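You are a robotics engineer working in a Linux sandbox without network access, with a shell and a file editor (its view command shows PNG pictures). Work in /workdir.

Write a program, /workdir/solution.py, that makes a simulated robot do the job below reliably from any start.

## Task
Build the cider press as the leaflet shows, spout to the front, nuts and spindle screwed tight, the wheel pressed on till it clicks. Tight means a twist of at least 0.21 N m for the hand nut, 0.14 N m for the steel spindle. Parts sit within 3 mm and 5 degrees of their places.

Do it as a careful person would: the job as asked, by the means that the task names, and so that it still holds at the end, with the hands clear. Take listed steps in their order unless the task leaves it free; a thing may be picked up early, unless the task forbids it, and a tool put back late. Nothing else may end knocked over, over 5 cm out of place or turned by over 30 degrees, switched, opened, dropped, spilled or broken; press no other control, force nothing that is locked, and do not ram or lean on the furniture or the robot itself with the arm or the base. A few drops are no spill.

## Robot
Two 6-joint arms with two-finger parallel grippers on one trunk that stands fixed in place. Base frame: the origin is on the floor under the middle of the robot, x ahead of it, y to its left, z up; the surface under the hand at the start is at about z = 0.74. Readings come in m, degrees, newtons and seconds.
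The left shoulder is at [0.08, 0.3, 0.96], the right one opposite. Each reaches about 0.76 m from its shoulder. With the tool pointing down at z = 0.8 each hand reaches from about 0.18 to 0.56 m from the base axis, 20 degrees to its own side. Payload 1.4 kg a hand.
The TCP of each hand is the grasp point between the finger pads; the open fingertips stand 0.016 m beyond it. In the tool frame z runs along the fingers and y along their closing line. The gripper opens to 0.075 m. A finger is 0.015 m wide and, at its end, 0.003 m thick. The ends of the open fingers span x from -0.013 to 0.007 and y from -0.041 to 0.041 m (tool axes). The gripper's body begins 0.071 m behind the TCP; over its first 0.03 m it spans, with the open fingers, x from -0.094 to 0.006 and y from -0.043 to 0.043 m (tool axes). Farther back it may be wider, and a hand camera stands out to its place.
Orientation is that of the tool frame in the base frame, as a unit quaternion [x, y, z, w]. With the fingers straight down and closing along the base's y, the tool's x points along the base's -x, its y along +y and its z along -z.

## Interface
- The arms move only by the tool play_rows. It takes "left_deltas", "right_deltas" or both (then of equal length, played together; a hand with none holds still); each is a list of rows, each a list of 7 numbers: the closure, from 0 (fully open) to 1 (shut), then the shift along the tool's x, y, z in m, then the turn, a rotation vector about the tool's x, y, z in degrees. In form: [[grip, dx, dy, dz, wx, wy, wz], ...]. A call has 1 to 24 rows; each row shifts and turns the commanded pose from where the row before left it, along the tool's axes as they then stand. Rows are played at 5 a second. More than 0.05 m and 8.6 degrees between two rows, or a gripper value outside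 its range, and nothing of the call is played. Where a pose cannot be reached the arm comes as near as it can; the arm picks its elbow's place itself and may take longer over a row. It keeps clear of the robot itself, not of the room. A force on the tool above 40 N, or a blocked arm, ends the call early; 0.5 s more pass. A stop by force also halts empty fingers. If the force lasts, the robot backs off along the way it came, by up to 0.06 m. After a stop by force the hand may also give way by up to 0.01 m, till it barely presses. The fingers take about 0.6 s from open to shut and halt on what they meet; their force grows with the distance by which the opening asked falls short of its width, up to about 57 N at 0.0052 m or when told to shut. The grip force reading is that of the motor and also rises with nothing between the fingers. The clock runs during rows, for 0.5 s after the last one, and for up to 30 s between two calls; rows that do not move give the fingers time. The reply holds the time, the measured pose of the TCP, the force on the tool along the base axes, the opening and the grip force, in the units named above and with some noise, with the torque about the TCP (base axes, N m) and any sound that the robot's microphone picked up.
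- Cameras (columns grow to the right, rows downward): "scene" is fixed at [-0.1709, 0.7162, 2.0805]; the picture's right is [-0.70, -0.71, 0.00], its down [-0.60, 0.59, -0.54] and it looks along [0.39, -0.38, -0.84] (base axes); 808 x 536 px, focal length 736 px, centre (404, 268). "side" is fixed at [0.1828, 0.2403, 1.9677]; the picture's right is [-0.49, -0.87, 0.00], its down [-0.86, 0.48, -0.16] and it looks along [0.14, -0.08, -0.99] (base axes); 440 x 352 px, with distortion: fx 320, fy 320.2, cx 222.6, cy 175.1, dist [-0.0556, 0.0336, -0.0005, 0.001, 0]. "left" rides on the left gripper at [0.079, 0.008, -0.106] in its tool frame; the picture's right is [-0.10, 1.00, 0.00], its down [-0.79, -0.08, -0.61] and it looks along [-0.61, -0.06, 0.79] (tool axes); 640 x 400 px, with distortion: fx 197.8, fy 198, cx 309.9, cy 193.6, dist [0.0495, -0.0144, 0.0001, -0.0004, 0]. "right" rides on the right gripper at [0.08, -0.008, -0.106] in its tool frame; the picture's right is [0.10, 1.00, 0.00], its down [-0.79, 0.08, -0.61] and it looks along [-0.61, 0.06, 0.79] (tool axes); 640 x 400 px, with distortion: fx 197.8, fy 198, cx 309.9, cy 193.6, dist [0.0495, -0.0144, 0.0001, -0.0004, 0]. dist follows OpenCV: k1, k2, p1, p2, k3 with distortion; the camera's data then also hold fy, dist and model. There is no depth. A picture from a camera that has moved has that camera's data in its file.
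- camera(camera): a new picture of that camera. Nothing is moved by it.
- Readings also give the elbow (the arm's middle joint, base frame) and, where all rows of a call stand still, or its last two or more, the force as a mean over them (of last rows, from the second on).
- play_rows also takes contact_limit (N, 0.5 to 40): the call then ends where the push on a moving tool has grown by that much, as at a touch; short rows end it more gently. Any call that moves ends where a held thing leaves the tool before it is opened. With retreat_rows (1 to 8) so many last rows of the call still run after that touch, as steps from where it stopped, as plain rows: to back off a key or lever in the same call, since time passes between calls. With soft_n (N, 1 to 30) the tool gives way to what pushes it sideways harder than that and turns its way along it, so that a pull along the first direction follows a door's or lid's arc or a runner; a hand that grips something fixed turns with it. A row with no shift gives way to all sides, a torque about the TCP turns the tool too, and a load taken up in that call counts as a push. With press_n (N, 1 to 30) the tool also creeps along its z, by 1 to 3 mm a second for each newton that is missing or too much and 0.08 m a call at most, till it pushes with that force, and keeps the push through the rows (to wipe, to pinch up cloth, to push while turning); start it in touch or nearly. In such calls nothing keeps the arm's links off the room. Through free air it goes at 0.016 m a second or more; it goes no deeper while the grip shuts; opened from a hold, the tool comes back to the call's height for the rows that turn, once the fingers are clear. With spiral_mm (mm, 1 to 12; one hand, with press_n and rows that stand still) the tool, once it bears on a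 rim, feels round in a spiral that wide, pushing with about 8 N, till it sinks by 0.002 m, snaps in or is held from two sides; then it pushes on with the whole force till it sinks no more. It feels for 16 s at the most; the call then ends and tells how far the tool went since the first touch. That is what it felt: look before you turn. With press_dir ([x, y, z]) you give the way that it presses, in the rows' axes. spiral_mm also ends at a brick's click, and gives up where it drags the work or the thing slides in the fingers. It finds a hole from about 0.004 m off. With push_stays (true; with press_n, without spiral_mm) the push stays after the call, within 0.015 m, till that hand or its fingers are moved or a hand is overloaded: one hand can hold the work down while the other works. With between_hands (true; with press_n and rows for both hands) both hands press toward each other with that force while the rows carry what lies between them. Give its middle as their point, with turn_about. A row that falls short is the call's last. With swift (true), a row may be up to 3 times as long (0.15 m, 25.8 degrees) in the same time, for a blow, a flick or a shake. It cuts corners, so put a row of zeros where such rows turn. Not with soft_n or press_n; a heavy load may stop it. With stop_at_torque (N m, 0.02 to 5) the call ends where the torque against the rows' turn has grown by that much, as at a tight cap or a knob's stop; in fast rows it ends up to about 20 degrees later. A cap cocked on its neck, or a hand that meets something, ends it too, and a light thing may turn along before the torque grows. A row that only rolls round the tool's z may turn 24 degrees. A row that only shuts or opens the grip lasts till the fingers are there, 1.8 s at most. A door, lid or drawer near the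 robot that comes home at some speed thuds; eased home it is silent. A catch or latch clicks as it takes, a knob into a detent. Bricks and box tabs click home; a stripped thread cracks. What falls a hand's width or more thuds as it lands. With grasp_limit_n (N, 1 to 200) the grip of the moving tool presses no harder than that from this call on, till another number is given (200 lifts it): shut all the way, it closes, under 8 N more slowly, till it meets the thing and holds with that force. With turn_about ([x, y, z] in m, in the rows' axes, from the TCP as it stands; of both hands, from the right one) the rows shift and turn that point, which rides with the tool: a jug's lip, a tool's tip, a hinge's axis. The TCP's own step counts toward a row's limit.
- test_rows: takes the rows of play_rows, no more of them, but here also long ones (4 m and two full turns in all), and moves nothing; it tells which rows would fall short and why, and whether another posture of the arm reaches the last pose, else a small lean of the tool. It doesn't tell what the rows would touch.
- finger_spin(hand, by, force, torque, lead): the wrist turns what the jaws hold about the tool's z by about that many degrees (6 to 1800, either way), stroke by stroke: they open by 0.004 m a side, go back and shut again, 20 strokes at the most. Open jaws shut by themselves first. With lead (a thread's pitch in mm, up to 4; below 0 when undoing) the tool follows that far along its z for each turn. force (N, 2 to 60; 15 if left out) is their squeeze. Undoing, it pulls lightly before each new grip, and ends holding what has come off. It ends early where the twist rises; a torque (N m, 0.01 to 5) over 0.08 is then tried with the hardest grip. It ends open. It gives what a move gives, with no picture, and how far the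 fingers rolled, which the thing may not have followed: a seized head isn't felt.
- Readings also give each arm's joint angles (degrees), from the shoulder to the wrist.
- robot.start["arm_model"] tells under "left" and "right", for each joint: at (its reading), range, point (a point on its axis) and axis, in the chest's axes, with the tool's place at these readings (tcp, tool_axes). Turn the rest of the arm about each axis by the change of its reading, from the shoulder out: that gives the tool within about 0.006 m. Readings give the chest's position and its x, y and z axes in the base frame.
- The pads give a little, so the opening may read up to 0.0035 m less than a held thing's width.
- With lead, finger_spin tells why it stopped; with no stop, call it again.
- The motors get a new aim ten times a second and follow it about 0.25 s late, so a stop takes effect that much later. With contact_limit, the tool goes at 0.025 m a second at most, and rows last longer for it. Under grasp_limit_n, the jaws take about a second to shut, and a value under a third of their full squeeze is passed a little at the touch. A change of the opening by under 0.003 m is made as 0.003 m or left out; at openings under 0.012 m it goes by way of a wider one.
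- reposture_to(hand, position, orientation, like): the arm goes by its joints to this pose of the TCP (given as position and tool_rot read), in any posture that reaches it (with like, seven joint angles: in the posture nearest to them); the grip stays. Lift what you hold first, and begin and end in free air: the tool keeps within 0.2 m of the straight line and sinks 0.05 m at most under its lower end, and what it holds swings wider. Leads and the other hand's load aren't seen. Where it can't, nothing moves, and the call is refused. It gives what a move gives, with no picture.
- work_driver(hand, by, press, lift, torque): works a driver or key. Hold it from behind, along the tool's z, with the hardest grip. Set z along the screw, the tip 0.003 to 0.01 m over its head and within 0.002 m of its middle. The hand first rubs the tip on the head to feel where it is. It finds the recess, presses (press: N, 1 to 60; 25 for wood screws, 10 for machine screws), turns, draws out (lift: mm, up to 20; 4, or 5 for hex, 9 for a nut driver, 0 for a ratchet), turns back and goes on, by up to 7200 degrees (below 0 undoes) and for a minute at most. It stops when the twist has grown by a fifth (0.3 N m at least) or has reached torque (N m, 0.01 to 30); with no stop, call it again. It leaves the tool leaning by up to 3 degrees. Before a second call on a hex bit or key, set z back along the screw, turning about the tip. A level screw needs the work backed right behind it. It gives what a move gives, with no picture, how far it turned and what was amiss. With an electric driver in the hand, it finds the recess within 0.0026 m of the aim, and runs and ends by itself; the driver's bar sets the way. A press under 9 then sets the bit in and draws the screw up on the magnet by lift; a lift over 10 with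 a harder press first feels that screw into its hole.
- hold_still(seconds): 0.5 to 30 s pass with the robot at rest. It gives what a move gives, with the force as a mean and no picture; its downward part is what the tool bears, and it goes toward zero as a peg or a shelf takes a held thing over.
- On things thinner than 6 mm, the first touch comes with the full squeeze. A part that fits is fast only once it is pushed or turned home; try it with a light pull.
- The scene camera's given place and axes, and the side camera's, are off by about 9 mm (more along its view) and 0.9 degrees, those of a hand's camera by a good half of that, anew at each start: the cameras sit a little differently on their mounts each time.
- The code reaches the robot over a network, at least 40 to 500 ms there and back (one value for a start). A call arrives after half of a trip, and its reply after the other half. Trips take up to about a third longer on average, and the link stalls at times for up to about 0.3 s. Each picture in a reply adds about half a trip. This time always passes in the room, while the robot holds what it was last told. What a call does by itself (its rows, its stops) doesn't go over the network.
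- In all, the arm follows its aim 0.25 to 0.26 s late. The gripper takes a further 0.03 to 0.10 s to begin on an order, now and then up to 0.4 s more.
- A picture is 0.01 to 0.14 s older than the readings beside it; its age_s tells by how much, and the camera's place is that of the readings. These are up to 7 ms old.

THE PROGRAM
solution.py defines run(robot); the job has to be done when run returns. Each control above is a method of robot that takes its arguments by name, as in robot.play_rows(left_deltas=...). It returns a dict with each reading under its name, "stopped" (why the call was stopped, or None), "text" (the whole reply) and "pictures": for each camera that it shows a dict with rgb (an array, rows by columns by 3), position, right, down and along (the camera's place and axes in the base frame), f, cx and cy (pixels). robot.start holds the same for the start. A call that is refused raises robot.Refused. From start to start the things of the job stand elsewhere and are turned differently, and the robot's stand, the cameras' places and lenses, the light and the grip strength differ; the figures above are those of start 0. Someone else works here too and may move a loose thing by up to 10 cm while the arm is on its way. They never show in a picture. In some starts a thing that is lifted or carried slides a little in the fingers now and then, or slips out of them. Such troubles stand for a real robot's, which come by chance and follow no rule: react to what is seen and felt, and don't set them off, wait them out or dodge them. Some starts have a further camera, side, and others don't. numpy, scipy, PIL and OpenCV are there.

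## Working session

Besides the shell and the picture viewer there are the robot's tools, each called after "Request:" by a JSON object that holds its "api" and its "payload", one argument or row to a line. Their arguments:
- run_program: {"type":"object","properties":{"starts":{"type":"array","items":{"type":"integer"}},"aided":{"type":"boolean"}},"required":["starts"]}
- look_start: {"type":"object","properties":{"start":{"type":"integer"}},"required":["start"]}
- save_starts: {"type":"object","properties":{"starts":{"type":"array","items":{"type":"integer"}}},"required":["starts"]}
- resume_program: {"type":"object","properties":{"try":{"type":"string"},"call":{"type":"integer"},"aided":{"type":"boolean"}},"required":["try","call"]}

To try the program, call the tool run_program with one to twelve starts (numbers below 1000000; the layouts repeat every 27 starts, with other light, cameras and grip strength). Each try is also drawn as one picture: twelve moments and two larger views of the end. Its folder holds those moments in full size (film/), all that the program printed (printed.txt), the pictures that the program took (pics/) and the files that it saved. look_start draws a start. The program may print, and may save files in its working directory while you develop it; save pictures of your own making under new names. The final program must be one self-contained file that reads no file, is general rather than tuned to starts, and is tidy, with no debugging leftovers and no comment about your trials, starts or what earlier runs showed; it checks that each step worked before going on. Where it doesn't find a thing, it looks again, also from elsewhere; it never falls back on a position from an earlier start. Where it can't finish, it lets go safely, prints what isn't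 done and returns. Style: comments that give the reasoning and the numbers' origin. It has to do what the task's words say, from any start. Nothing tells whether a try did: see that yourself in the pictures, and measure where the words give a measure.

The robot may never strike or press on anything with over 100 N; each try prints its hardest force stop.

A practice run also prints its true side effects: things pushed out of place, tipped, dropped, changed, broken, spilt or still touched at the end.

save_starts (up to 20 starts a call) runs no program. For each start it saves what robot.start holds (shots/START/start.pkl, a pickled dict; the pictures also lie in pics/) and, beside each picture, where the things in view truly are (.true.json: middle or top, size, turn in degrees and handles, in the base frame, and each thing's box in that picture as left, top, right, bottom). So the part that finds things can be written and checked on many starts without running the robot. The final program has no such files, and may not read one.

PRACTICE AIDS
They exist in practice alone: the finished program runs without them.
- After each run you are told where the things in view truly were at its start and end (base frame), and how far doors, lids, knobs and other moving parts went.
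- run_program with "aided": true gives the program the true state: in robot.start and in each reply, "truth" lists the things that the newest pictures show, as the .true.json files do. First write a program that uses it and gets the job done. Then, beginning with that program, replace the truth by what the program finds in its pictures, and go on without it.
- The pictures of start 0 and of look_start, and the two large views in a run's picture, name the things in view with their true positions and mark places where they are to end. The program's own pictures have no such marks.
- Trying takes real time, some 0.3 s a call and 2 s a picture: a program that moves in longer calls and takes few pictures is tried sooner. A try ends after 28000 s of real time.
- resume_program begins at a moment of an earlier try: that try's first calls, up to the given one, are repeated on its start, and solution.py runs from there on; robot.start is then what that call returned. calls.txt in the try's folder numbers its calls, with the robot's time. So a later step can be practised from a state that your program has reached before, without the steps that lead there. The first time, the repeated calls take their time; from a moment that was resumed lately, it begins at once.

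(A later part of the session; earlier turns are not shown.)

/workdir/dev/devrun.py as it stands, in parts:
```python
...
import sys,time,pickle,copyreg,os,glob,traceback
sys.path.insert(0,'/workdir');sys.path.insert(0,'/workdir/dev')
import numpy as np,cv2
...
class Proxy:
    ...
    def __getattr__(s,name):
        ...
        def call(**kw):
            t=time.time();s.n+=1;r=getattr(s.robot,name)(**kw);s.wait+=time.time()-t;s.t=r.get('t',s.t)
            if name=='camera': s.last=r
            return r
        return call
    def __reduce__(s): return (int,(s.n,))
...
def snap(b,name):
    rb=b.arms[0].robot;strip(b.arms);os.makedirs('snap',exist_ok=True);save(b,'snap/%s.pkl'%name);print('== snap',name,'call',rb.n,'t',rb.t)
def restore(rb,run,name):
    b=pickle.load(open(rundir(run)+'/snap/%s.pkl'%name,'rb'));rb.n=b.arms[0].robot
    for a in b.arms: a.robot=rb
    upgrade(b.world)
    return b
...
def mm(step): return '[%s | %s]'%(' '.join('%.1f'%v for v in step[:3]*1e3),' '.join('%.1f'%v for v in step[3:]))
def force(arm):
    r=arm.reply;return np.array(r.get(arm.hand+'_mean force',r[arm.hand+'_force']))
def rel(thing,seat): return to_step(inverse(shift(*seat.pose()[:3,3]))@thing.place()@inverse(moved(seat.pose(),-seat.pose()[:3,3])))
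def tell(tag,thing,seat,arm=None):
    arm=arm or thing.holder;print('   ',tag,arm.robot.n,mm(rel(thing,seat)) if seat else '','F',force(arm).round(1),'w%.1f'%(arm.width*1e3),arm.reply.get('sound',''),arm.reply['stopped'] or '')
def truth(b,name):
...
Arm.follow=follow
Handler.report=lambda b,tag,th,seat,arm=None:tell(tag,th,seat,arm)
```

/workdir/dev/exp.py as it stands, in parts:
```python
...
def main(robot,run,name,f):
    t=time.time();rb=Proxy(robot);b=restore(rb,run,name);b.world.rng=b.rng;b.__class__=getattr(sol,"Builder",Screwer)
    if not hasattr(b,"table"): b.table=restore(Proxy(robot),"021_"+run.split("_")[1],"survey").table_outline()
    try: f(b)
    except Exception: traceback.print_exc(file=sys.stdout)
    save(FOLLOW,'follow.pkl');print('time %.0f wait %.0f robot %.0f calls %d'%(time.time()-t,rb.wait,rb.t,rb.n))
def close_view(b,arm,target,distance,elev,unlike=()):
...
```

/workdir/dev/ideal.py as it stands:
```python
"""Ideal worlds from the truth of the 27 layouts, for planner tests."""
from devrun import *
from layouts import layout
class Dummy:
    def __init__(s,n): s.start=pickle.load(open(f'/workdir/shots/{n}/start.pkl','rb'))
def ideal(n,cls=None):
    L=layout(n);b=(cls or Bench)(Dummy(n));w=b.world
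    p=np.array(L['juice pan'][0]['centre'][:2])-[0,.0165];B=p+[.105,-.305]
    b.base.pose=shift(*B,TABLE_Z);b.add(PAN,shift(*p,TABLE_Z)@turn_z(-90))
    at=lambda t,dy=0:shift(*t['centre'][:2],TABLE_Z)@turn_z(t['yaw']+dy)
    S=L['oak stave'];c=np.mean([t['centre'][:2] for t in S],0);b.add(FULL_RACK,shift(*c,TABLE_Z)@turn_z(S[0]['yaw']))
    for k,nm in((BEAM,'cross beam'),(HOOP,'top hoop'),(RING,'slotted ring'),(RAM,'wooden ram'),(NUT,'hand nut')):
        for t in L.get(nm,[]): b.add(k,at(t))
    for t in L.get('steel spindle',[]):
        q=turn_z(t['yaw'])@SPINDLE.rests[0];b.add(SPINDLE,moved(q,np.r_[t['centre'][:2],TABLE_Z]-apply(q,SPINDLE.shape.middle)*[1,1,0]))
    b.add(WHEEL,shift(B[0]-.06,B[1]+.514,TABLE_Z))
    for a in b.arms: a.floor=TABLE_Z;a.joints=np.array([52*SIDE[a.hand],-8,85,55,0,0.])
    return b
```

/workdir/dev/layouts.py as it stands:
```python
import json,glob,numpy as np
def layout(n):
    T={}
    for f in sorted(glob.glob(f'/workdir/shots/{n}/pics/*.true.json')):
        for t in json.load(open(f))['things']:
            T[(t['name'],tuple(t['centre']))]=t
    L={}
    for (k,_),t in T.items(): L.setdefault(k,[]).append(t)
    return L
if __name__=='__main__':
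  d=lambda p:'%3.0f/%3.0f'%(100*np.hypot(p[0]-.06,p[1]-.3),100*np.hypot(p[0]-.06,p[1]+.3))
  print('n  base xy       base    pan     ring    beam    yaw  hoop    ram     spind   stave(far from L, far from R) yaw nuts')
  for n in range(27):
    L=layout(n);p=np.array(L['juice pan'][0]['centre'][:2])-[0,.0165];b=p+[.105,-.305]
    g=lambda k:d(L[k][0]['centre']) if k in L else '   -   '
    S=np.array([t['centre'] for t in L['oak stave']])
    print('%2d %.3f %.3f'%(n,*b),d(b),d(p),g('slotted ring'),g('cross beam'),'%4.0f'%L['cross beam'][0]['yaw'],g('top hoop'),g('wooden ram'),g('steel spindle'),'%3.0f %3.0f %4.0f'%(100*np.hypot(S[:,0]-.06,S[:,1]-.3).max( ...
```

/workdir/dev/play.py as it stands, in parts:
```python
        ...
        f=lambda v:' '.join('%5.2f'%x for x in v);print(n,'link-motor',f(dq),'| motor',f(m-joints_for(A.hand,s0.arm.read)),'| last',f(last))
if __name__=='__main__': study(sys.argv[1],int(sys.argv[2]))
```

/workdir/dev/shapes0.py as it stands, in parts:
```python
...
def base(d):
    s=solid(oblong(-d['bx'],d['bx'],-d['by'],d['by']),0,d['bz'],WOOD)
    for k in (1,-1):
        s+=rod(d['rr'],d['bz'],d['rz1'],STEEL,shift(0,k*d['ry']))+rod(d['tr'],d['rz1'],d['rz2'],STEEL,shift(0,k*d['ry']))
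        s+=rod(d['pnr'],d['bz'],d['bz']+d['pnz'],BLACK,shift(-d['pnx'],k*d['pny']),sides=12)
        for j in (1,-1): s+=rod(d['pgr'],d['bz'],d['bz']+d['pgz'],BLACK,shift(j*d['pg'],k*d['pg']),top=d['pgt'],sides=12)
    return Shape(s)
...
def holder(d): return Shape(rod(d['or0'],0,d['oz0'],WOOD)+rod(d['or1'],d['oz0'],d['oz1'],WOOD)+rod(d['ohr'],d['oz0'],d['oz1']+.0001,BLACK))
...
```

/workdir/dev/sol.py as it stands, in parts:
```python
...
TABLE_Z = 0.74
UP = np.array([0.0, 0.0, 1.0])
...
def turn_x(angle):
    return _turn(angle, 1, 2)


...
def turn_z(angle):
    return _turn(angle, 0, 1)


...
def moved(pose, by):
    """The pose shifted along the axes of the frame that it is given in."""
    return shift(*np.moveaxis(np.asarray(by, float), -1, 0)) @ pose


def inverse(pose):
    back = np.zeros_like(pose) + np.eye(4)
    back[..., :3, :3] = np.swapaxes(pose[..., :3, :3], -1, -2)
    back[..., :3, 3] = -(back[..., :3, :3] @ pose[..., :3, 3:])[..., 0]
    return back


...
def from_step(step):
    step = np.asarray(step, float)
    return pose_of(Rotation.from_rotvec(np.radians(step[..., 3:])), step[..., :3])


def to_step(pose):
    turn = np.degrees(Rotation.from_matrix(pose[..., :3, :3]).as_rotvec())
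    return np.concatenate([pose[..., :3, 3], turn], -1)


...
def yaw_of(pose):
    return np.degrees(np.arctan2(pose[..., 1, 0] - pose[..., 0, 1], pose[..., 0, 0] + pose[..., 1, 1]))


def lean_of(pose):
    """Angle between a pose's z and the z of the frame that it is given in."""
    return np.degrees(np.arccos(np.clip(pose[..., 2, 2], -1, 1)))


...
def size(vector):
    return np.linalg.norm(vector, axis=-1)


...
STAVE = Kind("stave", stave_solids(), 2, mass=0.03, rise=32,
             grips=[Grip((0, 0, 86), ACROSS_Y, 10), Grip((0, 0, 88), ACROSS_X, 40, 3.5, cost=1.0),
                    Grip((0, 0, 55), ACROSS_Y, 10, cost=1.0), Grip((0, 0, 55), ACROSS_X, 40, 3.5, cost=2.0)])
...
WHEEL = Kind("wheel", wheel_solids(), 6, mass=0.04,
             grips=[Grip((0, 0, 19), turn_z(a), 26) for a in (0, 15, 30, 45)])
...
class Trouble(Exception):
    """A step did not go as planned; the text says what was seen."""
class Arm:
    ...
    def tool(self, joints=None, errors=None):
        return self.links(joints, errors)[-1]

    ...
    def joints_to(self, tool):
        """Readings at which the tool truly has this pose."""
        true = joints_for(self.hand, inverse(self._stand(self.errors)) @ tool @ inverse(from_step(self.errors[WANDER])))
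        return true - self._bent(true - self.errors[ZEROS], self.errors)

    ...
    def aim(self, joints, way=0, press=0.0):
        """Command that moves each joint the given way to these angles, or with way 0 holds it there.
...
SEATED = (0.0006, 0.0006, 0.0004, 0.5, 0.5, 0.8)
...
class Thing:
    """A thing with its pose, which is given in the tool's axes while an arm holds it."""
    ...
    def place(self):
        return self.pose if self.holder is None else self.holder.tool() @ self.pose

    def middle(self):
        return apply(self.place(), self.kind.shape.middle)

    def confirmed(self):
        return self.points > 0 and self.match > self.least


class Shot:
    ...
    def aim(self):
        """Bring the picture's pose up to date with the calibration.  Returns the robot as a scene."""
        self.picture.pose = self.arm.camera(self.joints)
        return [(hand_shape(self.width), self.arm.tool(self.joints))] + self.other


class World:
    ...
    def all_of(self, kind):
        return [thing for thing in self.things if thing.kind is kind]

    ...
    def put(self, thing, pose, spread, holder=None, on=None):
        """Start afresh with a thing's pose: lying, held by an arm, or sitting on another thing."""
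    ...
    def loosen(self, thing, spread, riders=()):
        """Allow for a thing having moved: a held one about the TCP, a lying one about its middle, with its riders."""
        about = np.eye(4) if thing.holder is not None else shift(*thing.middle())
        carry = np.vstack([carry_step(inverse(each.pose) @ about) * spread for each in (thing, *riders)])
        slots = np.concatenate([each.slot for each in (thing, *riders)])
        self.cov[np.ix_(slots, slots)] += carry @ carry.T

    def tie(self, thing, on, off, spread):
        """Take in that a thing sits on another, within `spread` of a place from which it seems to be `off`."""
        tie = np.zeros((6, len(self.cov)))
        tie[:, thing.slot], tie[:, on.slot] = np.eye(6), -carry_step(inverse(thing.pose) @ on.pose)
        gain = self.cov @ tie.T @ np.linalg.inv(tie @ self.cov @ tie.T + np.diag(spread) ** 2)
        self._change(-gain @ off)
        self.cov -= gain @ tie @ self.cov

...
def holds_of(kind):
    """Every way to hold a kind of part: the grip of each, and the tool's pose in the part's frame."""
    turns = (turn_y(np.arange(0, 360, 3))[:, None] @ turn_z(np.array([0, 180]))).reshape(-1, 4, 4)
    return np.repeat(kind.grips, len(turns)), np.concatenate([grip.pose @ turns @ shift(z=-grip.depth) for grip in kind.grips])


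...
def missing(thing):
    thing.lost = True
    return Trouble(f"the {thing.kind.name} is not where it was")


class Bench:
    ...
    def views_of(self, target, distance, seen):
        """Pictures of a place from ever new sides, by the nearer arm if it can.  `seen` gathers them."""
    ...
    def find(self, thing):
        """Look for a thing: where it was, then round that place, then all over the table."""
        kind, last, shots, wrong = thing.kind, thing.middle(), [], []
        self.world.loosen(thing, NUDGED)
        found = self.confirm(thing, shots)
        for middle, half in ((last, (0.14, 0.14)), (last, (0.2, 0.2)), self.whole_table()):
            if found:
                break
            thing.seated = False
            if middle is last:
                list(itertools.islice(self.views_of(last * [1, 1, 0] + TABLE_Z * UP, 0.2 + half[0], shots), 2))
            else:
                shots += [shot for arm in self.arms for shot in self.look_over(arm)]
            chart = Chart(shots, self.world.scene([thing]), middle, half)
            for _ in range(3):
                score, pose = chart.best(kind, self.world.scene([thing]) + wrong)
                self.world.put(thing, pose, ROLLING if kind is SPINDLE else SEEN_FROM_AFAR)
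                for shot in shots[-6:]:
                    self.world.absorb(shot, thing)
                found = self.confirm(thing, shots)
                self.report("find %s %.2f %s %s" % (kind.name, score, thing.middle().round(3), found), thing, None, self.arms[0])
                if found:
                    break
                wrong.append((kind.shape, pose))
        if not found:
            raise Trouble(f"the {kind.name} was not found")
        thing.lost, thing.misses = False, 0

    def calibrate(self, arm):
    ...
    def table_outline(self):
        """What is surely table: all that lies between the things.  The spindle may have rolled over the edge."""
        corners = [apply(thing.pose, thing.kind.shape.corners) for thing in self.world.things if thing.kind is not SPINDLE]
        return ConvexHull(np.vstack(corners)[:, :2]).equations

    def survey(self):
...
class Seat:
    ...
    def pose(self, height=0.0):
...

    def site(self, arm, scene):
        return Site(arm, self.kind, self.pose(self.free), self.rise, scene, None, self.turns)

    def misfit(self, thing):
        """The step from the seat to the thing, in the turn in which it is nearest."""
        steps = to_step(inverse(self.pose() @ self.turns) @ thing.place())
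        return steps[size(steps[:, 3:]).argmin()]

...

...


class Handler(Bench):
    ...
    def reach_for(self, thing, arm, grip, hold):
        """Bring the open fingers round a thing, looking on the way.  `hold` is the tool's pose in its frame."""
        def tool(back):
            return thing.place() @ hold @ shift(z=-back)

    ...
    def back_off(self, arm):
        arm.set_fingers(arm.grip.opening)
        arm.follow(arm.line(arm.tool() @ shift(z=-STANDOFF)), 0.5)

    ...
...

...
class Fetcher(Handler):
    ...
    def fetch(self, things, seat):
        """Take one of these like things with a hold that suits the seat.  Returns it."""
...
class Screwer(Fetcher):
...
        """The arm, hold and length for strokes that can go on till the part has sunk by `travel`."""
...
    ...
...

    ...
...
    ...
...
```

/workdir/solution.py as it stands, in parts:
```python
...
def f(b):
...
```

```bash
# How far a part that has been let go may be off its seat, if it has caught on something.
ASKEW = (0.002, 0.002, 0.003, 2, 2, 2)
# The narrowest lead-ins take about a millimetre.
AIM = 0.0008


class Seat:
    """A part's place on another thing, in mm.

    The two first meet when the part is `entry` over that place.  From `free` over it the part is guided
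    well enough to slide home by its weight.  There it can shift by `play` and lean by `sway` degrees.
    A part that `spins` fits in any turn.
    """

    def __init__(self, kind, on, pose, entry, free=0, play=0.4, sway=0.3, spins=False, thread=None):
        self.kind, self.on, self.relative = kind, on, moved(pose, pose[:3, 3] * (MM - 1))
        self.entry, self.free, self.play, self.sway = entry * MM, free * MM, play * MM, sway
        self.spins, self.thread = spins, thread
        self.turns = turn_z(np.arange(ROUND) * 360 / ROUND) if spins else kind.alike
        self.rise = self.entry - self.free + ABOVE
        # The part that is meant for it, and the turn in which that goes in.
        self.thing, self.turn = None, np.eye(4)
        self.done, self.failures = False, 0

    def pose(self, height=0.0):
        return moved(self.on.pose @ self.relative @ self.turn, height * UP)

    def site(self, arm, scene):
        return Site(arm, self.kind, self.pose(self.free), self.rise, scene, None, self.turns)

    def misfit(self, thing):
        """The step from the seat to the thing, in the turn in which it is nearest."""
        steps = to_step(inverse(self.pose() @ self.turns) @ thing.place())
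        return steps[size(steps[:, 3:]).argmin()]

    def has(self, thing):
        """Whether a thing has passed the seat's mouth."""
        off = self.misfit(thing)
        return off[2] < (self.free + min(self.entry, 0.016)) / 2 and size(off[:2]) < 0.004 + self.play \
            and size(off[3:5]) < 12

    def fits(self, thing):
        """Whether a thing is home, as far as a picture tells: to about 2 mm and 2.5 degrees."""
        off = self.misfit(thing)
        return self.has(thing) and off[2] < 0.0022 and size(off[3:5]) < 2.5 + 1.5 * self.sway


class Handler(Bench):
    def look_at_held(self, thing, slide=1.0):
        """See how a thing sits between the fingers.  It may have slid, so the search widens till it is found."""
        self.world.loosen(thing, slide * GRIPPED)
        shot = self.look(thing.holder)
        for wider in (3, 6):
            if thing.points > 20 and thing.match < thing.least + 0.15:
                self.world.loosen(thing, wider * GRIPPED)
                self.world.absorb(shot, thing)
        if thing.holder.is_empty():
            raise Trouble(f"the {thing.kind.name} has slipped out of the fingers")

    def reach_for(self, thing, arm, grip, hold):
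        """Bring the open fingers round a thing, looking on the way.  `hold` is the tool's pose in its frame."""

        def tool(back):
            return thing.place() @ hold @ shift(z=-back)

        if thing.holder is None:
            self.park(self.world.other(arm))
        self.go(arm, arm.joints_to(tool(STANDOFF)), grip.opening)
        if thing.holder is None and not thing.seated:
            self.world.loosen(thing, NUDGED)
        for back in (STANDOFF, 0.02, 0):
            if back < STANDOFF:
                arm.follow(arm.line(tool(back)), 0.5)
                arm.settle(tool(back), 0.0012)
            self.look(arm)
            if not thing.confirmed() and (back == STANDOFF or thing.points > 30):
                raise missing(thing)
        arm.settle(tool(0), AIM)
        arm.grip = grip

    def shut_on(self, thing, arm, force=200):
        arm.set_fingers(0, grasp_limit_n=force)
        if arm.is_empty() or not -0.0045 < arm.width - arm.grip.width < 0.0035:
            thing.lost = thing.holder is None
            raise Trouble(f"the fingers closed to {arm.width / MM:.0f} mm on the {thing.kind.name}")

    def take(self, thing, site, hold):
        """Grip a thing in the given way, lift it, and see how it sits between the fingers."""
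        arm, giver, kind = site.arm, thing.holder, thing.kind
        if giver is arm:
            return
        grips, holds = holds_of(kind)
        grip, turn = grips[hold], kind.alike[site.turn[hold]]
        self.reach_for(thing, arm, grip, turn @ holds[hold])
        self.shut_on(thing, arm)
        # The pads bring the gripped faces square to the closing line and to its middle.
        faces = inverse(arm.tool()) @ thing.place() @ turn @ grip.pose
        square = from_step(np.r_[0, 0, 0, np.degrees(np.cross(faces[:3, 1], [0, np.sign(faces[1, 1]), 0]))])
        faces = moved(square @ moved(faces, -faces[:3, 3]), faces[:3, 3] * [1, 0, 1])
        self.world.put(thing, faces @ inverse(turn @ grip.pose), GRIPPED, holder=arm)
        thing.seated = False
        if giver is None:
            arm.follow(arm.line(moved(arm.tool(), site.rise * UP)), 0.3, free=False)
        else:
            self.back_off(giver)
        self.look_at_held(thing, 0)

    def back_off(self, arm):
        arm.set_fingers(arm.grip.opening)
        arm.follow(arm.line(arm.tool() @ shift(z=-STANDOFF)), 0.5)

    def carry_to(self, thing, seat):
        """Carry a held thing to above its seat, in the best of the turns in which it fits there."""
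        arm, kind = thing.holder, thing.kind
        tools = seat.pose(seat.free) @ seat.turns @ inverse(thing.pose)
        self.park(self.world.other(arm))
        costs = effort(arm, kind, tools, np.repeat(arm.grip, len(tools)), seat.pose(seat.free), seat.rise,
                       self.obstacles(arm), 0.1)
        if not np.isfinite(costs.min()):
            raise Trouble(f"the {kind.name} cannot be brought to its place as it is held")
        seat.turn = seat.turn @ seat.turns[costs.argmin()]
        self.go(arm, arm.joints_to(moved(tools[costs.argmin()], seat.rise * UP)))

    def hover(self, thing, entry):
        """Bring a held thing to where the shoulder alone will lower it to this pose, till a picture shows it there."""
        arm = thing.holder
        for attempt in range(6):
            self.look_at_held(thing, attempt == 0)
            foot = thing.pose[:3, 3]
            tool = arm.raised(entry() @ inverse(thing.pose), foot, 0.0055)
            if not arm.settle(tool, AIM * (1 + 0.15 * attempt), foot, 0.0022):
                return

    def enter(self, thing, seat):
        """One try to lower a held thing into its seat."""
        arm = thing.holder

        def way(side, aside, lean, height):
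            return seat.pose(height) @ shift(side * aside) @ turn_y(side * lean)

        # The ends of a slot have no lead-in.  So a stave goes in by one corner and then slides to that end:
        # the far one, where the wrist's give takes it anyway, unless leaning that way overstretches the arm.
        side = np.sign((thing.place()[:3, 3] - arm.links()[3][:3, 3]) @ seat.pose()[:3, 0]) * (thing.kind is STAVE)
        side = min((side, -side), key=lambda choice: (choice != side) * 0.6 + strain(
            arm.joints_to(way(choice, -0.002, 2.5, seat.entry + 0.005) @ inverse(thing.pose))))
        self.hover(thing, lambda: way(side, -0.002, 2.5, seat.entry - 0.001))
        self.report("hover", thing, seat)
        dip = seat.pose(seat.entry - 0.001)[2, 3] - thing.place()[2, 3]
        stops = [arm.raised(arm.tool(), thing.pose[:3, 3], dip)]
        stops += [way(side, 0.0007, 2, seat.entry - 0.004) @ inverse(thing.pose)] * abs(int(side))
        stops += [seat.pose(seat.free) @ inverse(thing.pose)]
        for start, stop in zip([arm.tool()] + stops, stops):
            # A joint that is turned back at once overshoots, so the way goes on from where the thing has got to.
            if arm.tool()[2, 3] > stop[2, 3] - 0.002:
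                arm.follow(arm.line(stop, start), 0.08 + 2 * size((stop - start)[:3, 3]), free=False)
            self.report("down", thing, seat)

    def is_in(self, thing, seat):
        """Look whether a held thing has passed the mouth of its seat.  Touching the pan may have shifted that."""
        if seat.on.kind in (PAN, RING):
            pan, *riders = [each for kind in (PAN, RING, STAVE) for each in self.world.all_of(kind) if each.seated]
            self.world.loosen(pan, CREEP, riders)
        self.look_at_held(thing, 0.5)
        self.report("look", thing, seat)
        return seat.has(thing)

    def coax(self, thing):
        """Rub a thing that has caught round in a widening spiral with a light push, so that it finds its way in."""
        arm, turns = thing.holder, np.linspace(0, 1, 21)[1:]
        radii = 0.0022 * np.minimum(np.minimum(2.5 * turns, 1), 8 * (1 - turns))
        tools = moved(arm.tool(), turn_z(900 * turns)[:, :3, 0] * radii[:, None] - 0.003 * turns[:, None] * UP)
        arm.follow(arm.joints_to(tools), 0.05, free=False, press=1.5)
        arm.push([0.7, 0])

    def insert(self, thing, seat):
        """Get a held thing into its seat.  Where it catches, coax it; failing that, lift it and aim anew."""
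        arm = thing.holder
        for _ in range(6):
            self.enter(thing, seat)
            if self.is_in(thing, seat):
                return
            self.coax(thing)
            if self.is_in(thing, seat):
                return
            rise = max(seat.entry + 0.007 - seat.misfit(thing)[2], 0.004)
            arm.follow(arm.line(moved(arm.tool(), rise * UP)), 0.15, free=False)
            arm.pin()
        raise Trouble(f"the {thing.kind.name} did not go into its seat")

    def off_axis(self, thing):
        return (thing.place() - self.base.pose)[:3, 3] * [1, 1, 0]

    def centre(self, thing):
        """Bring a held thing onto the axis of the press, within the play of its seat, just short of resting there."""
        arm, seat = thing.holder, self.seat_of(thing)
        for attempt in range(5):
            off = seat.misfit(thing)
            if size(self.off_axis(thing)) < 0.0007 + 0.00015 * attempt and off[2] < seat.free + 0.002:
                return
            level = thing.place() @ inverse(from_step(off * [0, 0, 0, 1, 1, 0]))
            goal = moved(level, (seat.free - off[2]) * UP - self.off_axis(thing))
            arm.settle(goal @ inverse(thing.pose), 0.0005, thing.pose[:3, 3], 0.0015, 2, free=False)
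            self.is_in(thing, seat)

    def press_home(self, thing):
        """Push ever harder till a click is heard.  Push fits take up to 25 N, and the joints' friction about 5."""
        arm = thing.holder
        joints, force = arm.joints, 0
        while not any(sound in arm.sounds for sound in ("snap", "click")) and force < 36:
            force += 4
            arm.push([force - 2, force, force], joints=joints)
            self.report("press %d" % force, thing, None)
        arm.push([*np.linspace(force, 0, 6), 0], joints=joints)
        if not any(sound in arm.sounds for sound in ("snap", "click")):
            raise Trouble(f"the {thing.kind.name} did not click")

    def let_go(self, thing, seat):
        """Open the hand, draw it back, and see that the thing sits as it should."""
        arm = thing.holder
        # Like turns cannot be told apart, so the part's frame may as well be that of its seat.
        seat.turn = seat.turn if seat.spins else np.eye(4)
        self.world.put(thing, seat.pose() @ turn_z(seat.misfit(thing)[5] * seat.spins), ASKEW, on=seat.on)
        self.back_off(arm)
        self.look(arm)
        views = self.views_of(thing.middle(), 0.25, [])
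        for _ in range(3):
            self.report("left", thing, seat, arm)
            if thing.confirmed() and seat.fits(thing):
                play, twist = seat.play + 0.0002, 90 if seat.spins else 1.5
                self.world.tie(thing, seat.on, seat.misfit(thing), (play, play, 0.0005, seat.sway, seat.sway, twist))
                thing.seated = True
                return
            self.world.loosen(thing, ASKEW)
            next(views, None)
        if not thing.confirmed():
            raise missing(thing)
        if not seat.fits(thing):
            raise Trouble(f"the {thing.kind.name} sits askew")
EOF
cat > src/88_screwing.py <<'EOF'
# --------------------------------------------------------------------------------------
# Screwing.  An upright tool does not reach the threads, so the leaning hand swings round them.
# --------------------------------------------------------------------------------------

# A grip of 25 N slips at about 0.5 N m, so a stroke that runs into the seat does no harm.
RUNNING_GRIP = 25
# How far a part on its thread may be off what a stroke should have made of it.
STROKE = (0.0001, 0.0001, 0.0004, 0.1, 0.1, 3)


class Thread:
    """Pitch, and height on the base at which the part comes to bear, in mm; the twist that is asked for in N m."""

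    def __init__(self, pitch, home, tight):
        self.pitch, self.home = pitch * MM, home * MM
        # The joints' friction alone reads as up to 0.1 N m, and the twist should hold with half to spare.
        self.reading = 1.5 * tight + 0.12


class Screwer(Fetcher):
    def best_stroke(self, thing, travel, whim):
        """The arm, hold and length for strokes that can go on till the part has sunk by `travel`."""
        kind, (grips, holds), strokes = thing.kind, holds_of(thing.kind), []
        for arm in self.arms:
            site = Site(arm, kind, moved(thing.pose, -travel * UP), travel, self.world.scene([thing]), grips == grips[0])
            costs = site.costs + self.rng.uniform(0, whim, site.costs.shape)
            # A stroke ends on a like turn of the part, so that the next grip meets two flats again.
            for count in range(1, 1 + kind.turns * 135 // 360):
                costs = np.maximum(site.costs, np.roll(costs, 1, 0))
                turn, hold = np.unravel_index(costs.argmin(), costs.shape)
                length = count * 360 / kind.turns
                strokes.append((costs.min() + 200 / length, arm, kind.alike[turn] @ holds[hold], length))
        cost, arm, hold, length = min(strokes, key=lambda stroke: stroke[0])
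        if not np.isfinite(cost):
            raise Trouble(f"no hand can turn the {kind.name}")
        return arm, hold, length

    def screw(self, thing, thread, whim):
        """Turn a part down its thread, and on till it is tight."""

        def to_go():
            return (inverse(self.base.pose) @ thing.pose)[2, 3] - thread.home

        def arc(start, end):
            yaws = np.linspace(start, end, 2 + int(abs(end - start) / 7))[1:]
            return arm.joints_to(thing.pose @ turn_z(-yaws) @ shift(z=-thread.pitch * yaws / 360 * (end > start)) @ hold)

        arm, hold, length = self.best_stroke(thing, max(to_go(), 0.001), whim)
        self.reach_for(thing, arm, thing.kind.grips[0], hold)
        lead = thread.pitch * length / 360
        self.report("strokes %s %d tilt %d" % (arm.hand, length, lean_of(hold @ turn_x(180))), thing, None, arm)
        for stroke in range(int(max(to_go(), 0) / lead + 900 / length)):
            # A picture tells the height to about 0.5 mm.  Near the seat the twist is felt every few degrees.
            near, turned, twist = to_go() < lead + 0.0006, 0, 0
            self.shut_on(thing, arm, 200 if near else RUNNING_GRIP)
            while turned < length and twist < thread.reading:
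                further = min(turned + (length if not near else 10 if twist < 0.1 else 5), length)
                arm.follow(arc(turned, further), free=False, press=1.5 * (stroke < 3))
                turned, twist = further, arm.reply[arm.hand + "_torque"][2]
                self.report("turn %d %.1f %.2f %.1f" % (stroke, turned, twist, to_go() / MM), thing, None, arm)
            if twist >= thread.reading:
                arm.push([0, 0])
                thing.pose = thing.pose @ turn_z(-turned) @ shift(z=-thread.pitch * turned / 360)
                self.back_off(arm)
                self.world.loosen(thing, STROKE)
                self.look(arm)
                if to_go() > 0.002:
                    raise Trouble(f"the {thing.kind.name} sticks {to_go() / MM:.0f} mm above its seat")
                return
            arm.set_fingers(arm.grip.opening)
            thing.pose = thing.pose @ shift(z=-lead)
            arm.follow(arc(length, 0))
            self.world.loosen(thing, STROKE)
            self.look(arm)
        raise Trouble(f"the {thing.kind.name} did not get tight")
EOF
cat > src/90_building.py <<'EOF'
# --------------------------------------------------------------------------------------
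# The job, step by step as on the leaflet.
# --------------------------------------------------------------------------------------

# A part with this much play or more is set onto the axis of the press by sight.
ROOMY = 0.0009
# How many mishaps one part may have before the job is given up.
PATIENCE = 10


class Builder(Screwer):
    def plan(self):
        """The seats in the leaflet's order.  Heights follow from the parts' sizes, the lead-ins from their edges."""
        base = self.base
        pan, ring, hoop, beam, spindle = (self.world.all_of(kind)[0] for kind in (PAN, RING, HOOP, BEAM, SPINDLE))
        # The hoop takes the top 12 mm of the staves.
        hoop_z = SLOT_FLOOR + STAVE_TOP - 12
        return [Seat(PAN, base, shift(z=PLATE_TOP), entry=9, free=2, play=2),
                Seat(RING, pan, shift(z=PAN_FLOOR), entry=8, free=2.5, play=0.9),
                # Far and near staves first and those at the sides last: no stave then bars the way of a later one.
                *(Seat(STAVE, ring, turn_z(45 * k) @ shift(60.4, 0, SLOT_FLOOR) @ turn_z(90), entry=16, free=7, sway=2)
                  for k in (0, 4, 1, 7, 2, 5, 3, 6)),
                Seat(HOOP, ring, shift(z=hoop_z), entry=12, free=3, play=3),
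                Seat(RAM, hoop, shift(z=BOSS_TOP - PAN_FLOOR - hoop_z), entry=101, free=3, play=3),
                Seat(BEAM, base, shift(z=SHOULDER_Z) @ turn_z(90), entry=ROD_TOP - SHOULDER_Z, free=3),
                # A nut slides 10.5 mm down its rod before it bites, the spindle 25.5 mm down its hole.
                *(Seat(NUT, base, shift(0, y, ROD_TOP - 10.5), entry=10.5, spins=True,
                       thread=Thread(1.25, SHOULDER_Z + BEAM_TOP, 0.21)) for y in (-ROD_Y, ROD_Y)),
                Seat(SPINDLE, beam, shift(z=BEAM_TOP - 25.5), entry=25.5, free=5, spins=True,
                     thread=Thread(1.75, PLATE_TOP + BOSS_TOP + RAM_TOP + 1, 0.14)),
                Seat(WHEEL, spindle, shift(z=66.7), entry=11.6, free=3, spins=True)]

    def seat_of(self, thing):
        return next(seat for seat in self.seats if seat.thing is thing)

    def true_up(self, thing):
        """Take a seated part again and centre it, if it has come to rest near the 3 mm that are allowed."""
        seat = self.seat_of(thing)
        for _ in range(2):
            if size(self.off_axis(thing)) > 0.0018:
                self.fetch([thing], seat)
                self.centre(thing)
                self.let_go(thing, seat)

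    def fit(self, seat):
        """Bring a part into its seat, from whatever state an earlier mishap has left it in."""
        if seat.thing is None or not seat.thing.seated:
            loose = [seat.thing] if seat.thing else [each for each in self.world.all_of(seat.kind) if not each.seated]
            thing = self.fetch(loose, seat)
            if seat.kind is WHEEL and not seat.failures:
                thing.holder.sounds = ""
            if not seat.has(thing):
                self.carry_to(thing, seat)
                self.insert(thing, seat)
            if seat.play >= ROOMY:
                self.centre(thing)
            if seat.kind is WHEEL:
                self.press_home(thing)
            self.let_go(thing, seat)
        if seat.thread:
            self.screw(seat.thing, seat.thread, seat.failures)
        if seat.kind is RAM:
            self.true_up(seat.on)
        if seat.play >= ROOMY:
            self.true_up(seat.thing)
        seat.done = True

    def recover(self):
        """Find out what the hands still hold, and get them clear."""
        for arm in self.arms:
            thing = arm.held
            arm.note(arm.robot.hold_still(seconds=1))
            if thing is not None and arm.is_empty():
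                below = moved(thing.kind.rests[-1], thing.middle() * [1, 1, 0] + TABLE_Z * UP)
                self.world.put(thing, below, ROLLING)
                thing.lost = True
            if not self.is_parked(arm):
                self.get_clear(arm)

    def build(self):
        troubled = False
        while seat := next((seat for seat in self.seats if not seat.done), None):
            try:
                if troubled:
                    self.recover()
                for thing in self.world.things:
                    moved_away = thing.misses > 1 and not thing.seated and thing.kind.grips and thing.kind is not STAVE
                    if thing.holder is None and (thing.lost or moved_away):
                        self.find(thing)
                self.fit(seat)
                troubled = False
            except Trouble as trouble:
                print(f"While fitting the {seat.kind.name}: {trouble}.")
                troubled, seat.failures = True, seat.failures + 1
                if seat.failures > PATIENCE:
                    raise

    def leave(self):
        """Put down what is still held, and take the hands away."""
        for arm in self.arms:
            with contextlib.suppress(Trouble):
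                if arm.held is not None:
                    self.put_aside(arm.held)
            with contextlib.suppress(Trouble):
                self.park(arm)


def run(robot):
    builder = Builder(robot)
    builder.seats = []
    try:
        builder.survey()
        builder.seats = builder.plan()
        builder.build()
        print("The cider press is built.")
    except (Trouble, robot.Refused) as trouble:
        left = [seat.kind.name for seat in builder.seats if not seat.done]
        print(f"Given up: {trouble}.  Not done: {', '.join(left) or 'all of it'}.")
    builder.leave()
EOF
python - <<'EOF'
def sub(f,a,b,n=1):
    t=open('src/'+f).read();assert t.count(a)==1,(f,a,t.count(a));open('src/'+f,'w').write(t.replace(a,b))
sub('10_geometry.py','import functools\n','import contextlib\nimport functools\n')
sub('60_world.py','SEATED = (','CREEP = (0.0004, 0.0004, 0, 0, 0, 0.2)\nSEATED = (')
sub('50_arm.py','''    def cargo(self):''','''    def is_empty(self):
        """Whether the fingers have shut on nothing.  The pan's rim, the thinnest thing, still reads over a millimetre."""
        return self.width < 0.0005

    def cargo(self):''')
sub('80_survey.py','''    def park(self, arm):
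        """High up and out to the arm's own side, where it is in nobody's way or view."""
        rest = np.array([52 * SIDE[arm.hand], -8, 85, 55, 0, 0])
        if travel(arm.joints, rest) > 0.5:
            self.go(arm, rest)
''','''    def is_parked(self, arm):
        return travel(arm.joints, PARKED[arm.hand]) < 0.5

    def park(self, arm):
        if not self.is_parked(arm):
            self.go(arm, PARKED[arm.hand])
''')
sub('80_survey.py','''

def missing(thing):''','''
# High up and out to its own side, an arm is in nobody's way or view.
PARKED = {hand: np.array([52 * side, -8, 85, 55, 0, 0]) for hand, side in SIDE.items()}


def missing(thing):''')
t=open('src/87_fetching.py').read();i=t.index('    def fetch(self, things, seat):')
open('src/87_fetching.py','w').write(t[:i]+'''    def put_aside(self, thing):
        """Set a held thing down anywhere on the table."""
        take = InHand(thing)
        scene = self.world.scene([thing])
        for pose in self.free_spots(thing, [take], [take]):
            if np.isfinite(Site(take.arm, thing.kind, pose, thing.kind.rise, scene, np.isfinite(take.cost)).cost.min()):
                return self.set_down(thing, pose)

    def site_of(self, thing, seat, arm, chosen=None):
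        """Where an arm takes a thing.  One that is in its seat already is only just lifted."""
        if thing.holder is arm:
            return InHand(thing)
        rise = 0.002 if seat.has(thing) else thing.kind.rise
        return Site(arm, thing.kind, thing.pose, rise, self.world.scene([thing]), chosen)

    def fetch(self, things, seat):
        """Take one of these like things with a hold that suits the seat.  Returns it."""
        kind = things[0].kind
        for _ in range(5):
            arms = [things[0].holder] if things[0].holder else self.arms
            gives = [seat.site(arm, self.world.scene(things[:len(things) == 1])) for arm in self.arms]
            gives, ways = [give for give in gives if np.isfinite(give.cost.min())], [(np.inf, np.inf, None, None)]
            if not gives:
                raise Trouble(f"the place of the {kind.name} is out of reach")
            for thing, give in itertools.product(things, [give for give in gives if give.arm in arms]):
                take = self.site_of(thing, seat, give.arm, np.isfinite(give.cost))
                # After a mishap another hold may do better; one that has just failed is the last choice.
                costs = take.cost + give.cost + self.rng.uniform(0, min(seat.failures, 3), len(take.cost))
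                costs += 3 * AWKWARD * (thing.holder is not None and seat.failures % 2 == 0)
                # Of like things, those that the other arm can reach are kept for it.
                spare = 5 * size(thing.middle() - shoulder(self.world.other(give.arm).hand)[:3, 3])
                ways.append((costs.min() - spare, costs.min(), thing, functools.partial(self.take, thing, take, costs.argmin())))
            _, cost, thing, do = min(ways, key=lambda way: way[0])
            self.report("direct %s %.1f" % (kind.name, cost), None, None, self.arms[0])
            if cost > AWKWARD and not (seat.has(things[0]) and np.isfinite(cost)):
                sites = {thing: [self.site_of(thing, seat, arm) for arm in arms] for thing in things}
                handy = min(things, key=lambda thing: min(site.cost.min() for site in sites[thing]))
                takes = [site for site in sites[handy] if np.isfinite(site.cost.min())]
                detours = (self.by_hand, self.by_table) if kind in (STAVE, BEAM) else (self.by_table, self.by_hand)
                for detour in detours if takes else ():
                    other = detour(handy, takes, gives)
                    self.report("%s %.1f" % (detour.__name__, other[0]), None, None, self.arms[0])
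                    if other[0] < cost:
                        (cost, do), thing = other, handy
                    if np.isfinite(cost):
                        break
                if np.isinf(cost):
                    thing, do = handy, functools.partial(self.put_aside if handy.holder else self.draw_near, handy)
            seat.thing, things = thing, [thing]
            do()
            if thing.holder is not None:
                return thing
        raise Trouble(f"no hold was found for the {kind.name}")
''')
sub('87_fetching.py','''    def by_table(self, thing, takes, gives):
        """The best way to set a thing down for another hold: its cost, and what does it."""
        spots =''','''    def free_spots(self, thing, takes, gives):
        """Some poses on the table with room for a thing."""
        spots =''')
sub('87_fetching.py','''        free = itertools.islice((pose for pose in poses[order] if self.has_room(thing, pose, 0.02)), 30)
        cost, take, leave, _, _ = min(self.stopovers(thing, free, thing.kind.rise, takes, gives),
                                      key=lambda way: way[0], default=(np.inf,) * 5)
''','''        return itertools.islice((pose for pose in poses[order] if self.has_room(thing, pose, 0.02)), 30)

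    def by_table(self, thing, takes, gives):
        """The best way to set a thing down for another hold: its cost, and what does it."""
        ways = self.stopovers(thing, self.free_spots(thing, takes, gives), thing.kind.rise, takes, gives)
        cost, take, leave, _, _ = min(ways, key=lambda way: way[0], default=(np.inf,) * 5)
''')
sub('87_fetching.py',"np.eye(4), 12, 0)","np.eye(4), entry=12)")
sub('87_fetching.py','''        self.carry_to(thing, seat)
        self.look(arm)
''','''        self.carry_to(thing, seat)
        self.look_at_held(thing)
''')
sub('87_fetching.py','''            self.world.loosen(thing, GRIPPED)
            self.look(giver)
''','''            self.look_at_held(thing)
''')
sub('87_fetching.py','''        print("hook tilt", tilts[costs.argmin()], costs.min(), arm.joints_to(tools[costs.argmin()]), pull)
''','''        self.report("hook tilt %.0f cost %.1f" % (tilts[costs.argmin()], costs.min()), None, None, arm)
''')
EOF
python build.py; python -c "import sol"
```

```text
fetch pan left cost 0.4 20 tilt 12
    hover 76 [-0.1 -0.9 12.0 | -0.2 -0.1 0.3] F [ 0.9 -0.4 -2. ] w2.6  
    left 83 [-0.2 1.6 -0.2 | -0.1 0.2 0.1] F [-0.2  0.3 -0.3] w18.6  
fetch ring left cost inf 0 tilt 180
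```

```bash
cd /workdir/dev; df -h /workdir | tail -1; python - <<'EOF'
def sub(f,a,b,n=1):
    t=open('src/'+f).read();assert t.count(a)==1,(f,a,t.count(a));open('src/'+f,'w').write(t.replace(a,b))
sub('85_handling.py','''    def off_axis(self, thing):
        return (thing.place() - self.base.pose)[:3, 3] * [1, 1, 0]

    def centre(self, thing):''','''    def off_axis(self, pose):
        return (pose - self.base.pose)[:3, 3] * [1, 1, 0]

    def centre(self, thing, seat):''')
sub('85_handling.py','''        arm, seat = thing.holder, self.seat_of(thing)
''','''        arm = thing.holder
''')
sub('85_handling.py','''size(self.off_axis(thing)) < 0.0007''','''size(self.off_axis(thing.place())) < 0.0007''')
sub('85_handling.py','''            level = thing.place() @ inverse(from_step(off * [0, 0, 0, 1, 1, 0]))
            goal = moved(level, (seat.free - off[2]) * UP - self.off_axis(thing))
''','''            home = thing.place() @ inverse(from_step(off))
            goal = moved(home, seat.free * UP - self.off_axis(home))
''')
t=open('src/85_handling.py').read();i=t.index('        # Like turns cannot be told apart')
open('src/85_handling.py','w').write(t[:i]+'''        # Like turns cannot be told apart, so the part's frame may as well be that of its seat.
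        seat.turn = seat.turn @ turn_z(yaw_of(inverse(seat.pose()) @ thing.place())) if seat.spins else np.eye(4)
        self.world.put(thing, seat.pose(), ASKEW, on=seat.on)
        self.back_off(arm)
        for _ in itertools.chain([self.look(arm)], itertools.islice(self.views_of(thing.middle(), 0.25, []), 3)):
            self.report("left", thing, seat, arm)
            if thing.confirmed() and seat.fits(thing):
                play, twist = seat.play + 0.0002, 90 if seat.spins else 1.5
                self.world.tie(thing, seat.on, seat.misfit(thing), (play, play, 0.0005, seat.sway, seat.sway, twist))
                thing.seated = True
                return
            self.world.loosen(thing, ASKEW)
        raise Trouble(f"the {thing.kind.name} sits askew") if thing.confirmed() else missing(thing)
''')
sub('90_building.py','''    def seat_of(self, thing):
        return next(seat for seat in self.seats if seat.thing is thing)

''','')
sub('90_building.py','''        seat = self.seat_of(thing)
        for _ in range(2):
            if size(self.off_axis(thing)) > 0.0018:
                self.fetch([thing], seat)
                self.centre(thing)
''','''        seat = next(seat for seat in self.seats if seat.thing is thing)
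        for _ in range(2):
            if size(self.off_axis(thing.pose)) > 0.0018:
                self.fetch([thing], seat)
                self.centre(thing, seat)
''')
sub('90_building.py','''            if seat.kind is WHEEL and not seat.failures:
                thing.holder.sounds = ""
            if not seat.has(thing):
''','''            if not seat.has(thing):
                thing.holder.sounds = ""
''')
sub('90_building.py','''                self.centre(thing)
            if seat.kind is WHEEL''','''                self.centre(thing, seat)
            if seat.kind is WHEEL''')
sub('80_survey.py','''        kind, last, shots, wrong = thing.kind, thing.middle(), [], []
''','''        kind, before, last, shots, wrong = thing.kind, thing.pose, thing.middle(), [], []
''')
sub('80_survey.py','''        if not found:
            raise Trouble(f"the {kind.name} was not found")
''','''        if not found:
            self.world.put(thing, before, ASKEW)
            raise Trouble(f"the {kind.name} was not found")
''')
sub('85_handling.py','''# How far a part that has been let go may be off its seat, if it has caught on something.
ASKEW = (0.002, 0.002, 0.003, 2, 2, 2)
''','')
sub('60_world.py','SEATED = (','ASKEW = (0.002, 0.002, 0.003, 2, 2, 2)\nSEATED = (')
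t=open('devrun.py').read()
t=t.replace("""    arm=arm or thing.holder;print('   ',tag,arm.robot.n,mm(rel(thing,seat)) if seat else '','F',force(arm).round(1),'w%.1f'%(arm.width*1e3),arm.reply.get('sound',''),arm.reply['stopped'] or '')""",
"""    arm=arm or thing.holder;print('   ',tag,arm.robot.n,mm(rel(thing,seat)) if seat else '','F',force(arm).round(1),'w%.1f'%(arm.width*1e3),'m%d/%d'%(thing.match*100,thing.points) if thing else '',arm.reply.get('heard',''),arm.reply.get('stopped') or '',flush=True)""")
t=t.replace("Handler.report=","Bench.report=")
t=t.replace("""            if name=='camera': s.last=r
""","""            if name=='camera': s.last=r
            if r.get('heard') or r.get('stopped'): print('!! call',s.n,name,'heard',r.get('heard'),'stopped',r.get('stopped'))
""")
open('devrun.py','w').write(t)
EOF
cat > full.py <<'EOF'
"""Dev harness round the whole job: snapshots after every seat, truth beside the estimates."""
from devrun import *
NAMES={'pan':'juice pan','ring':'slotted ring','stave':'oak stave','hoop':'top hoop','ram':'wooden ram','beam':'cross beam','nut':'hand nut','spindle':'steel spindle'}
def near_truth(b,thing):
    rb=b.arms[0].robot;T=[t for t in (rb.last or {}).get('truth',[]) if t['name']==NAMES.get(thing.kind.name)]
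    if not T: return None
    t=min(T,key=lambda t:size(np.array(t['centre'])-thing.middle()));return np.round(np.array(t['centre'])*1e3).astype(int).tolist(),t.get('yaw')
_fit=Builder.fit
def fit(b,seat):
    rb=b.arms[0].robot;k=b.seats.index(seat);print('-- fit',k,seat.kind.name,'call',rb.n,'t',rb.t,flush=True)
    _fit(b,seat)
    print('++ done',k,seat.kind.name,'fails',seat.failures,'at',mm(to_step(inverse(b.base.pose)@seat.thing.pose)),'truth',near_truth(b,seat.thing));snap(b,'s%02d'%k)
Builder.fit=fit
_recover=Builder.recover
def recover(b):
    snap(b,'t%04d'%b.arms[0].robot.n);_recover(b)
Builder.recover=recover
_take=Handler.take
def take(b,thing,site,hold):
    grips,holds=holds_of(thing.kind);print('    take',thing.kind.name,site.arm.hand,'grip',hold//240,'tilt %.0f'%lean_of(thing.place()@holds[hold]@turn_x(180)),'at',thing.middle().round(3),near_truth(b,thing));_take(b,thing,site,hold)
Handler.take=take
def go_on(b,rb,f=None):
    t=time.time()
    try:
        if f: f(b)
        if not hasattr(b,'seats'):
            b.survey();b.seats=b.plan()
            print('survey',' '.join('%s%s'%(x.kind.name,'?'*bool(x.lost))+str((x.middle()[:2]*1e3).round().astype(int)) for x in b.world.things if x.kind is not STAVE));snap(b,'survey')
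        b.build();print('BUILT')
    except Exception: traceback.print_exc(file=sys.stdout)
    try: b.leave()
    except Exception: traceback.print_exc(file=sys.stdout)
    print('RESULT done',sum(s.done for s in getattr(b,'seats',[])),'failures',[(k,s.kind.name,s.failures) for k,s in enumerate(getattr(b,'seats',[])) if s.failures],'time %.0f wait %.0f robot %.0f calls %d'%(time.time()-t,rb.wait,rb.t,rb.n))
def whole(robot):
    rb=Proxy(robot);go_on(Builder(rb),rb)
def resume(robot,run,name,f=None):
    rb=Proxy(robot);b=restore(rb,run,name);b.world.rng=b.rng;go_on(b,rb,f)
EOF
cat > t15.py <<'EOF'
from ideal import *
import sol
class Sim(Builder):
    """moves are taken for granted"""
    def look(s,arm): pass
    def look_at_held(s,*a): pass
    def park(s,arm): arm.joints=PARKED[arm.hand]*1.
    def insert(s,th,seat): a=th.holder;a.joints=a.joints_to(seat.pose(seat.free)@inverse(th.pose));LOG.append('tilt%.0f'%lean_of(a.tool()@turn_x(180)))
    def centre(s,*a): pass
    def press_home(s,th):
        a=th.holder;c=a.aim(a.joints,0,36);LOG.append('wound%s'%c.round().astype(int))
    def screw(s,th,thread,whim):
        arm,hold,length=s.best_stroke(th,(inverse(s.base.pose)@th.pose)[2,3]-thread.home,0);LOG.append('screw%s%d/%.0f'%(arm.hand[0],length,lean_of(hold@turn_x(180))));s.reach_for(th,arm,th.kind.grips[0],hold)
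        th.pose=moved(th.pose,(TABLE_Z+thread.home-th.pose[2,3])*UP);s.back_off(arm)
    def shut_on(s,th,arm,force=200): arm.opening=0;arm.width=arm.grip.width
    def report(s,tag,*a):
        if tag!='left': LOG.append(tag.replace('direct ','d').replace(' ',':'))
def follow(a,stops,pace=1,free=True,opening=None,**k):
    a.joints=np.array(stops[-1])
    if opening is not None and a.held is None: a.opening=a.width=opening
    if pace<.5 and opening is not None and pace not in(.7,): LOG.append('slow')
def fingers(a,o,**k): a.opening=o;a.width=o
Arm.follow=follow;Arm.settle=lambda *a,**k:False;Arm.set_fingers=fingers;Arm.push=Arm.pin=lambda *a,**k:None;Thing.confirmed=lambda s:True;World.tie=lambda *a:None
_take=Handler.take
def take(s,thing,site,hold): _take(s,thing,site,hold);LOG.append('%s%d'%(site.arm.hand[0].upper(),hold//240))
Handler.take=take
LOG=[]
KEY=dict(pan='p',ring='r',stave='s',hoop='h',ram='a',beam='b',nut='n',spindle='x',wheel='w')
def run_layout(n,do,prep=None):
    b=ideal(n,Sim);w=b.world;b.table=b.table_outline();b.seats=b.plan();print('\n',n,b.base.pose[:2,3],end='')
    if prep: prep(b)
    for seat in b.seats:
        LOG.clear();t=time.time()
        if KEY[seat.kind.name] in do:
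            try: b.fit(seat)
            except Trouble as e: LOG.append('!!'+str(e))
            print('  ',' '.join(LOG),'%.0fs'%(time.time()-t),end=';',flush=True)
        if not seat.done:
            th=seat.thing or [x for x in w.all_of(seat.kind) if not x.seated][0];seat.thing=th;seat.turn=np.eye(4);w.put(th,seat.pose(),SEATED);th.seated=True
            if seat.thread: th.pose=moved(th.pose,(TABLE_Z+seat.thread.home-th.pose[2,3])*UP)
            for a in b.arms: b.park(a)
if __name__=='__main__':
    for n in map(int,sys.argv[2:]): run_layout(n,sys.argv[1])
EOF
python build.py; time python t15.py prshabnxw 0 8
```

```text
/dev/vda        252G  3.1G   79G   4% /

 0 [0.49 0.1 ]   dpan:0.4 L20 tilt9 1s;   dring:0.7 L0 tilt33 3s;   dstave:1.7 L0 tilt51 1s;   dstave:1.2 R0 tilt33 1s;   dstave:0.7 L0 tilt30 0s;   dstave:1.3 R0 tilt36 0s;   dstave:0.8 L0 tilt36 1s;   dstave:0.7 L0 tilt30 0s;   dstave:1.1 R0 tilt39 0s;   dstave:1.2 R0 tilt33 0s;   dhoop:1.0 R0 tilt39 1s;   dram:1.2 R0 tilt51 1s;   dbeam:1.4 L0 tilt24 1s;   dnut:0.9 L0 tilt39 screwl90/51 1s;   dnut:0.6 L0 tilt24 screwl90/33 1s;   dspindle:1.6 R1 tilt66 screwl60/39 2s;   dwheel:0.8 L3 tilt33 wound[-24  36  86  66   2   5] 2s;
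 8 [0.65 0.05]   dpan:3.2 L19 tilt36 1s;   dring:inf hook:tilt:41:cost:5.1 dring:1.3 L0 tilt39 2s;   dstave:8.7 by_hand:inf R1 tilt75 7s;   dstave:3.3 R1 tilt54 1s;   !!the place of the stave is out of reach 0s;   !!the place of the stave is out of reach 0s;   dstave:1.8 L0 tilt63 1s;   dstave:5.4 L0 tilt60 0s;   dstave:2.0 R0 tilt54 0s;   dstave:2.2 R0 tilt54 1s;   dhoop:inf hook:tilt:42:cost:5.4 dhoop:6.5 R0 tilt48 1s;   dram:2.0 R0 tilt69 1s;   dbeam:inf by_hand:7.9 L0 R7 tilt90 8s;   dnut:2.7 R0 tilt48 screwr90/75 1s;   dnut:1.3 L0 tilt45 screwl90/66 0s;   dspindle:6.1 R4 tilt102 screwl60/69 1s;   dwheel:3.9 L2 tilt51 wound[-22  65  54  69   4   5] 1s;
real	0m45.330s
user	0m50.411s
sys	0m0.080s
```

```bash
cd /workdir; cat > solution.py <<'EOF'
import sys; sys.path.insert(0,'/workdir/dev')
from full import *
def run(robot): whole(robot)
EOF
cd dev; mkdir -p ../tmp/t15; cp sol.py ideal.py t15.py devrun.py layouts.py ../tmp/t15/; cd ../tmp/t15; sed -i "s#sys.path.insert(0,'/workdir/dev')#sys.path.insert(0,'/workdir/tmp/t15')#" devrun.py; OMP_NUM_THREADS=1 OPENBLAS_NUM_THREADS=1 nohup nice python t15.py prshabnxw $(seq 1 26) > out.txt 2>&1 &
sleep 1
```

```text
(no output)
```

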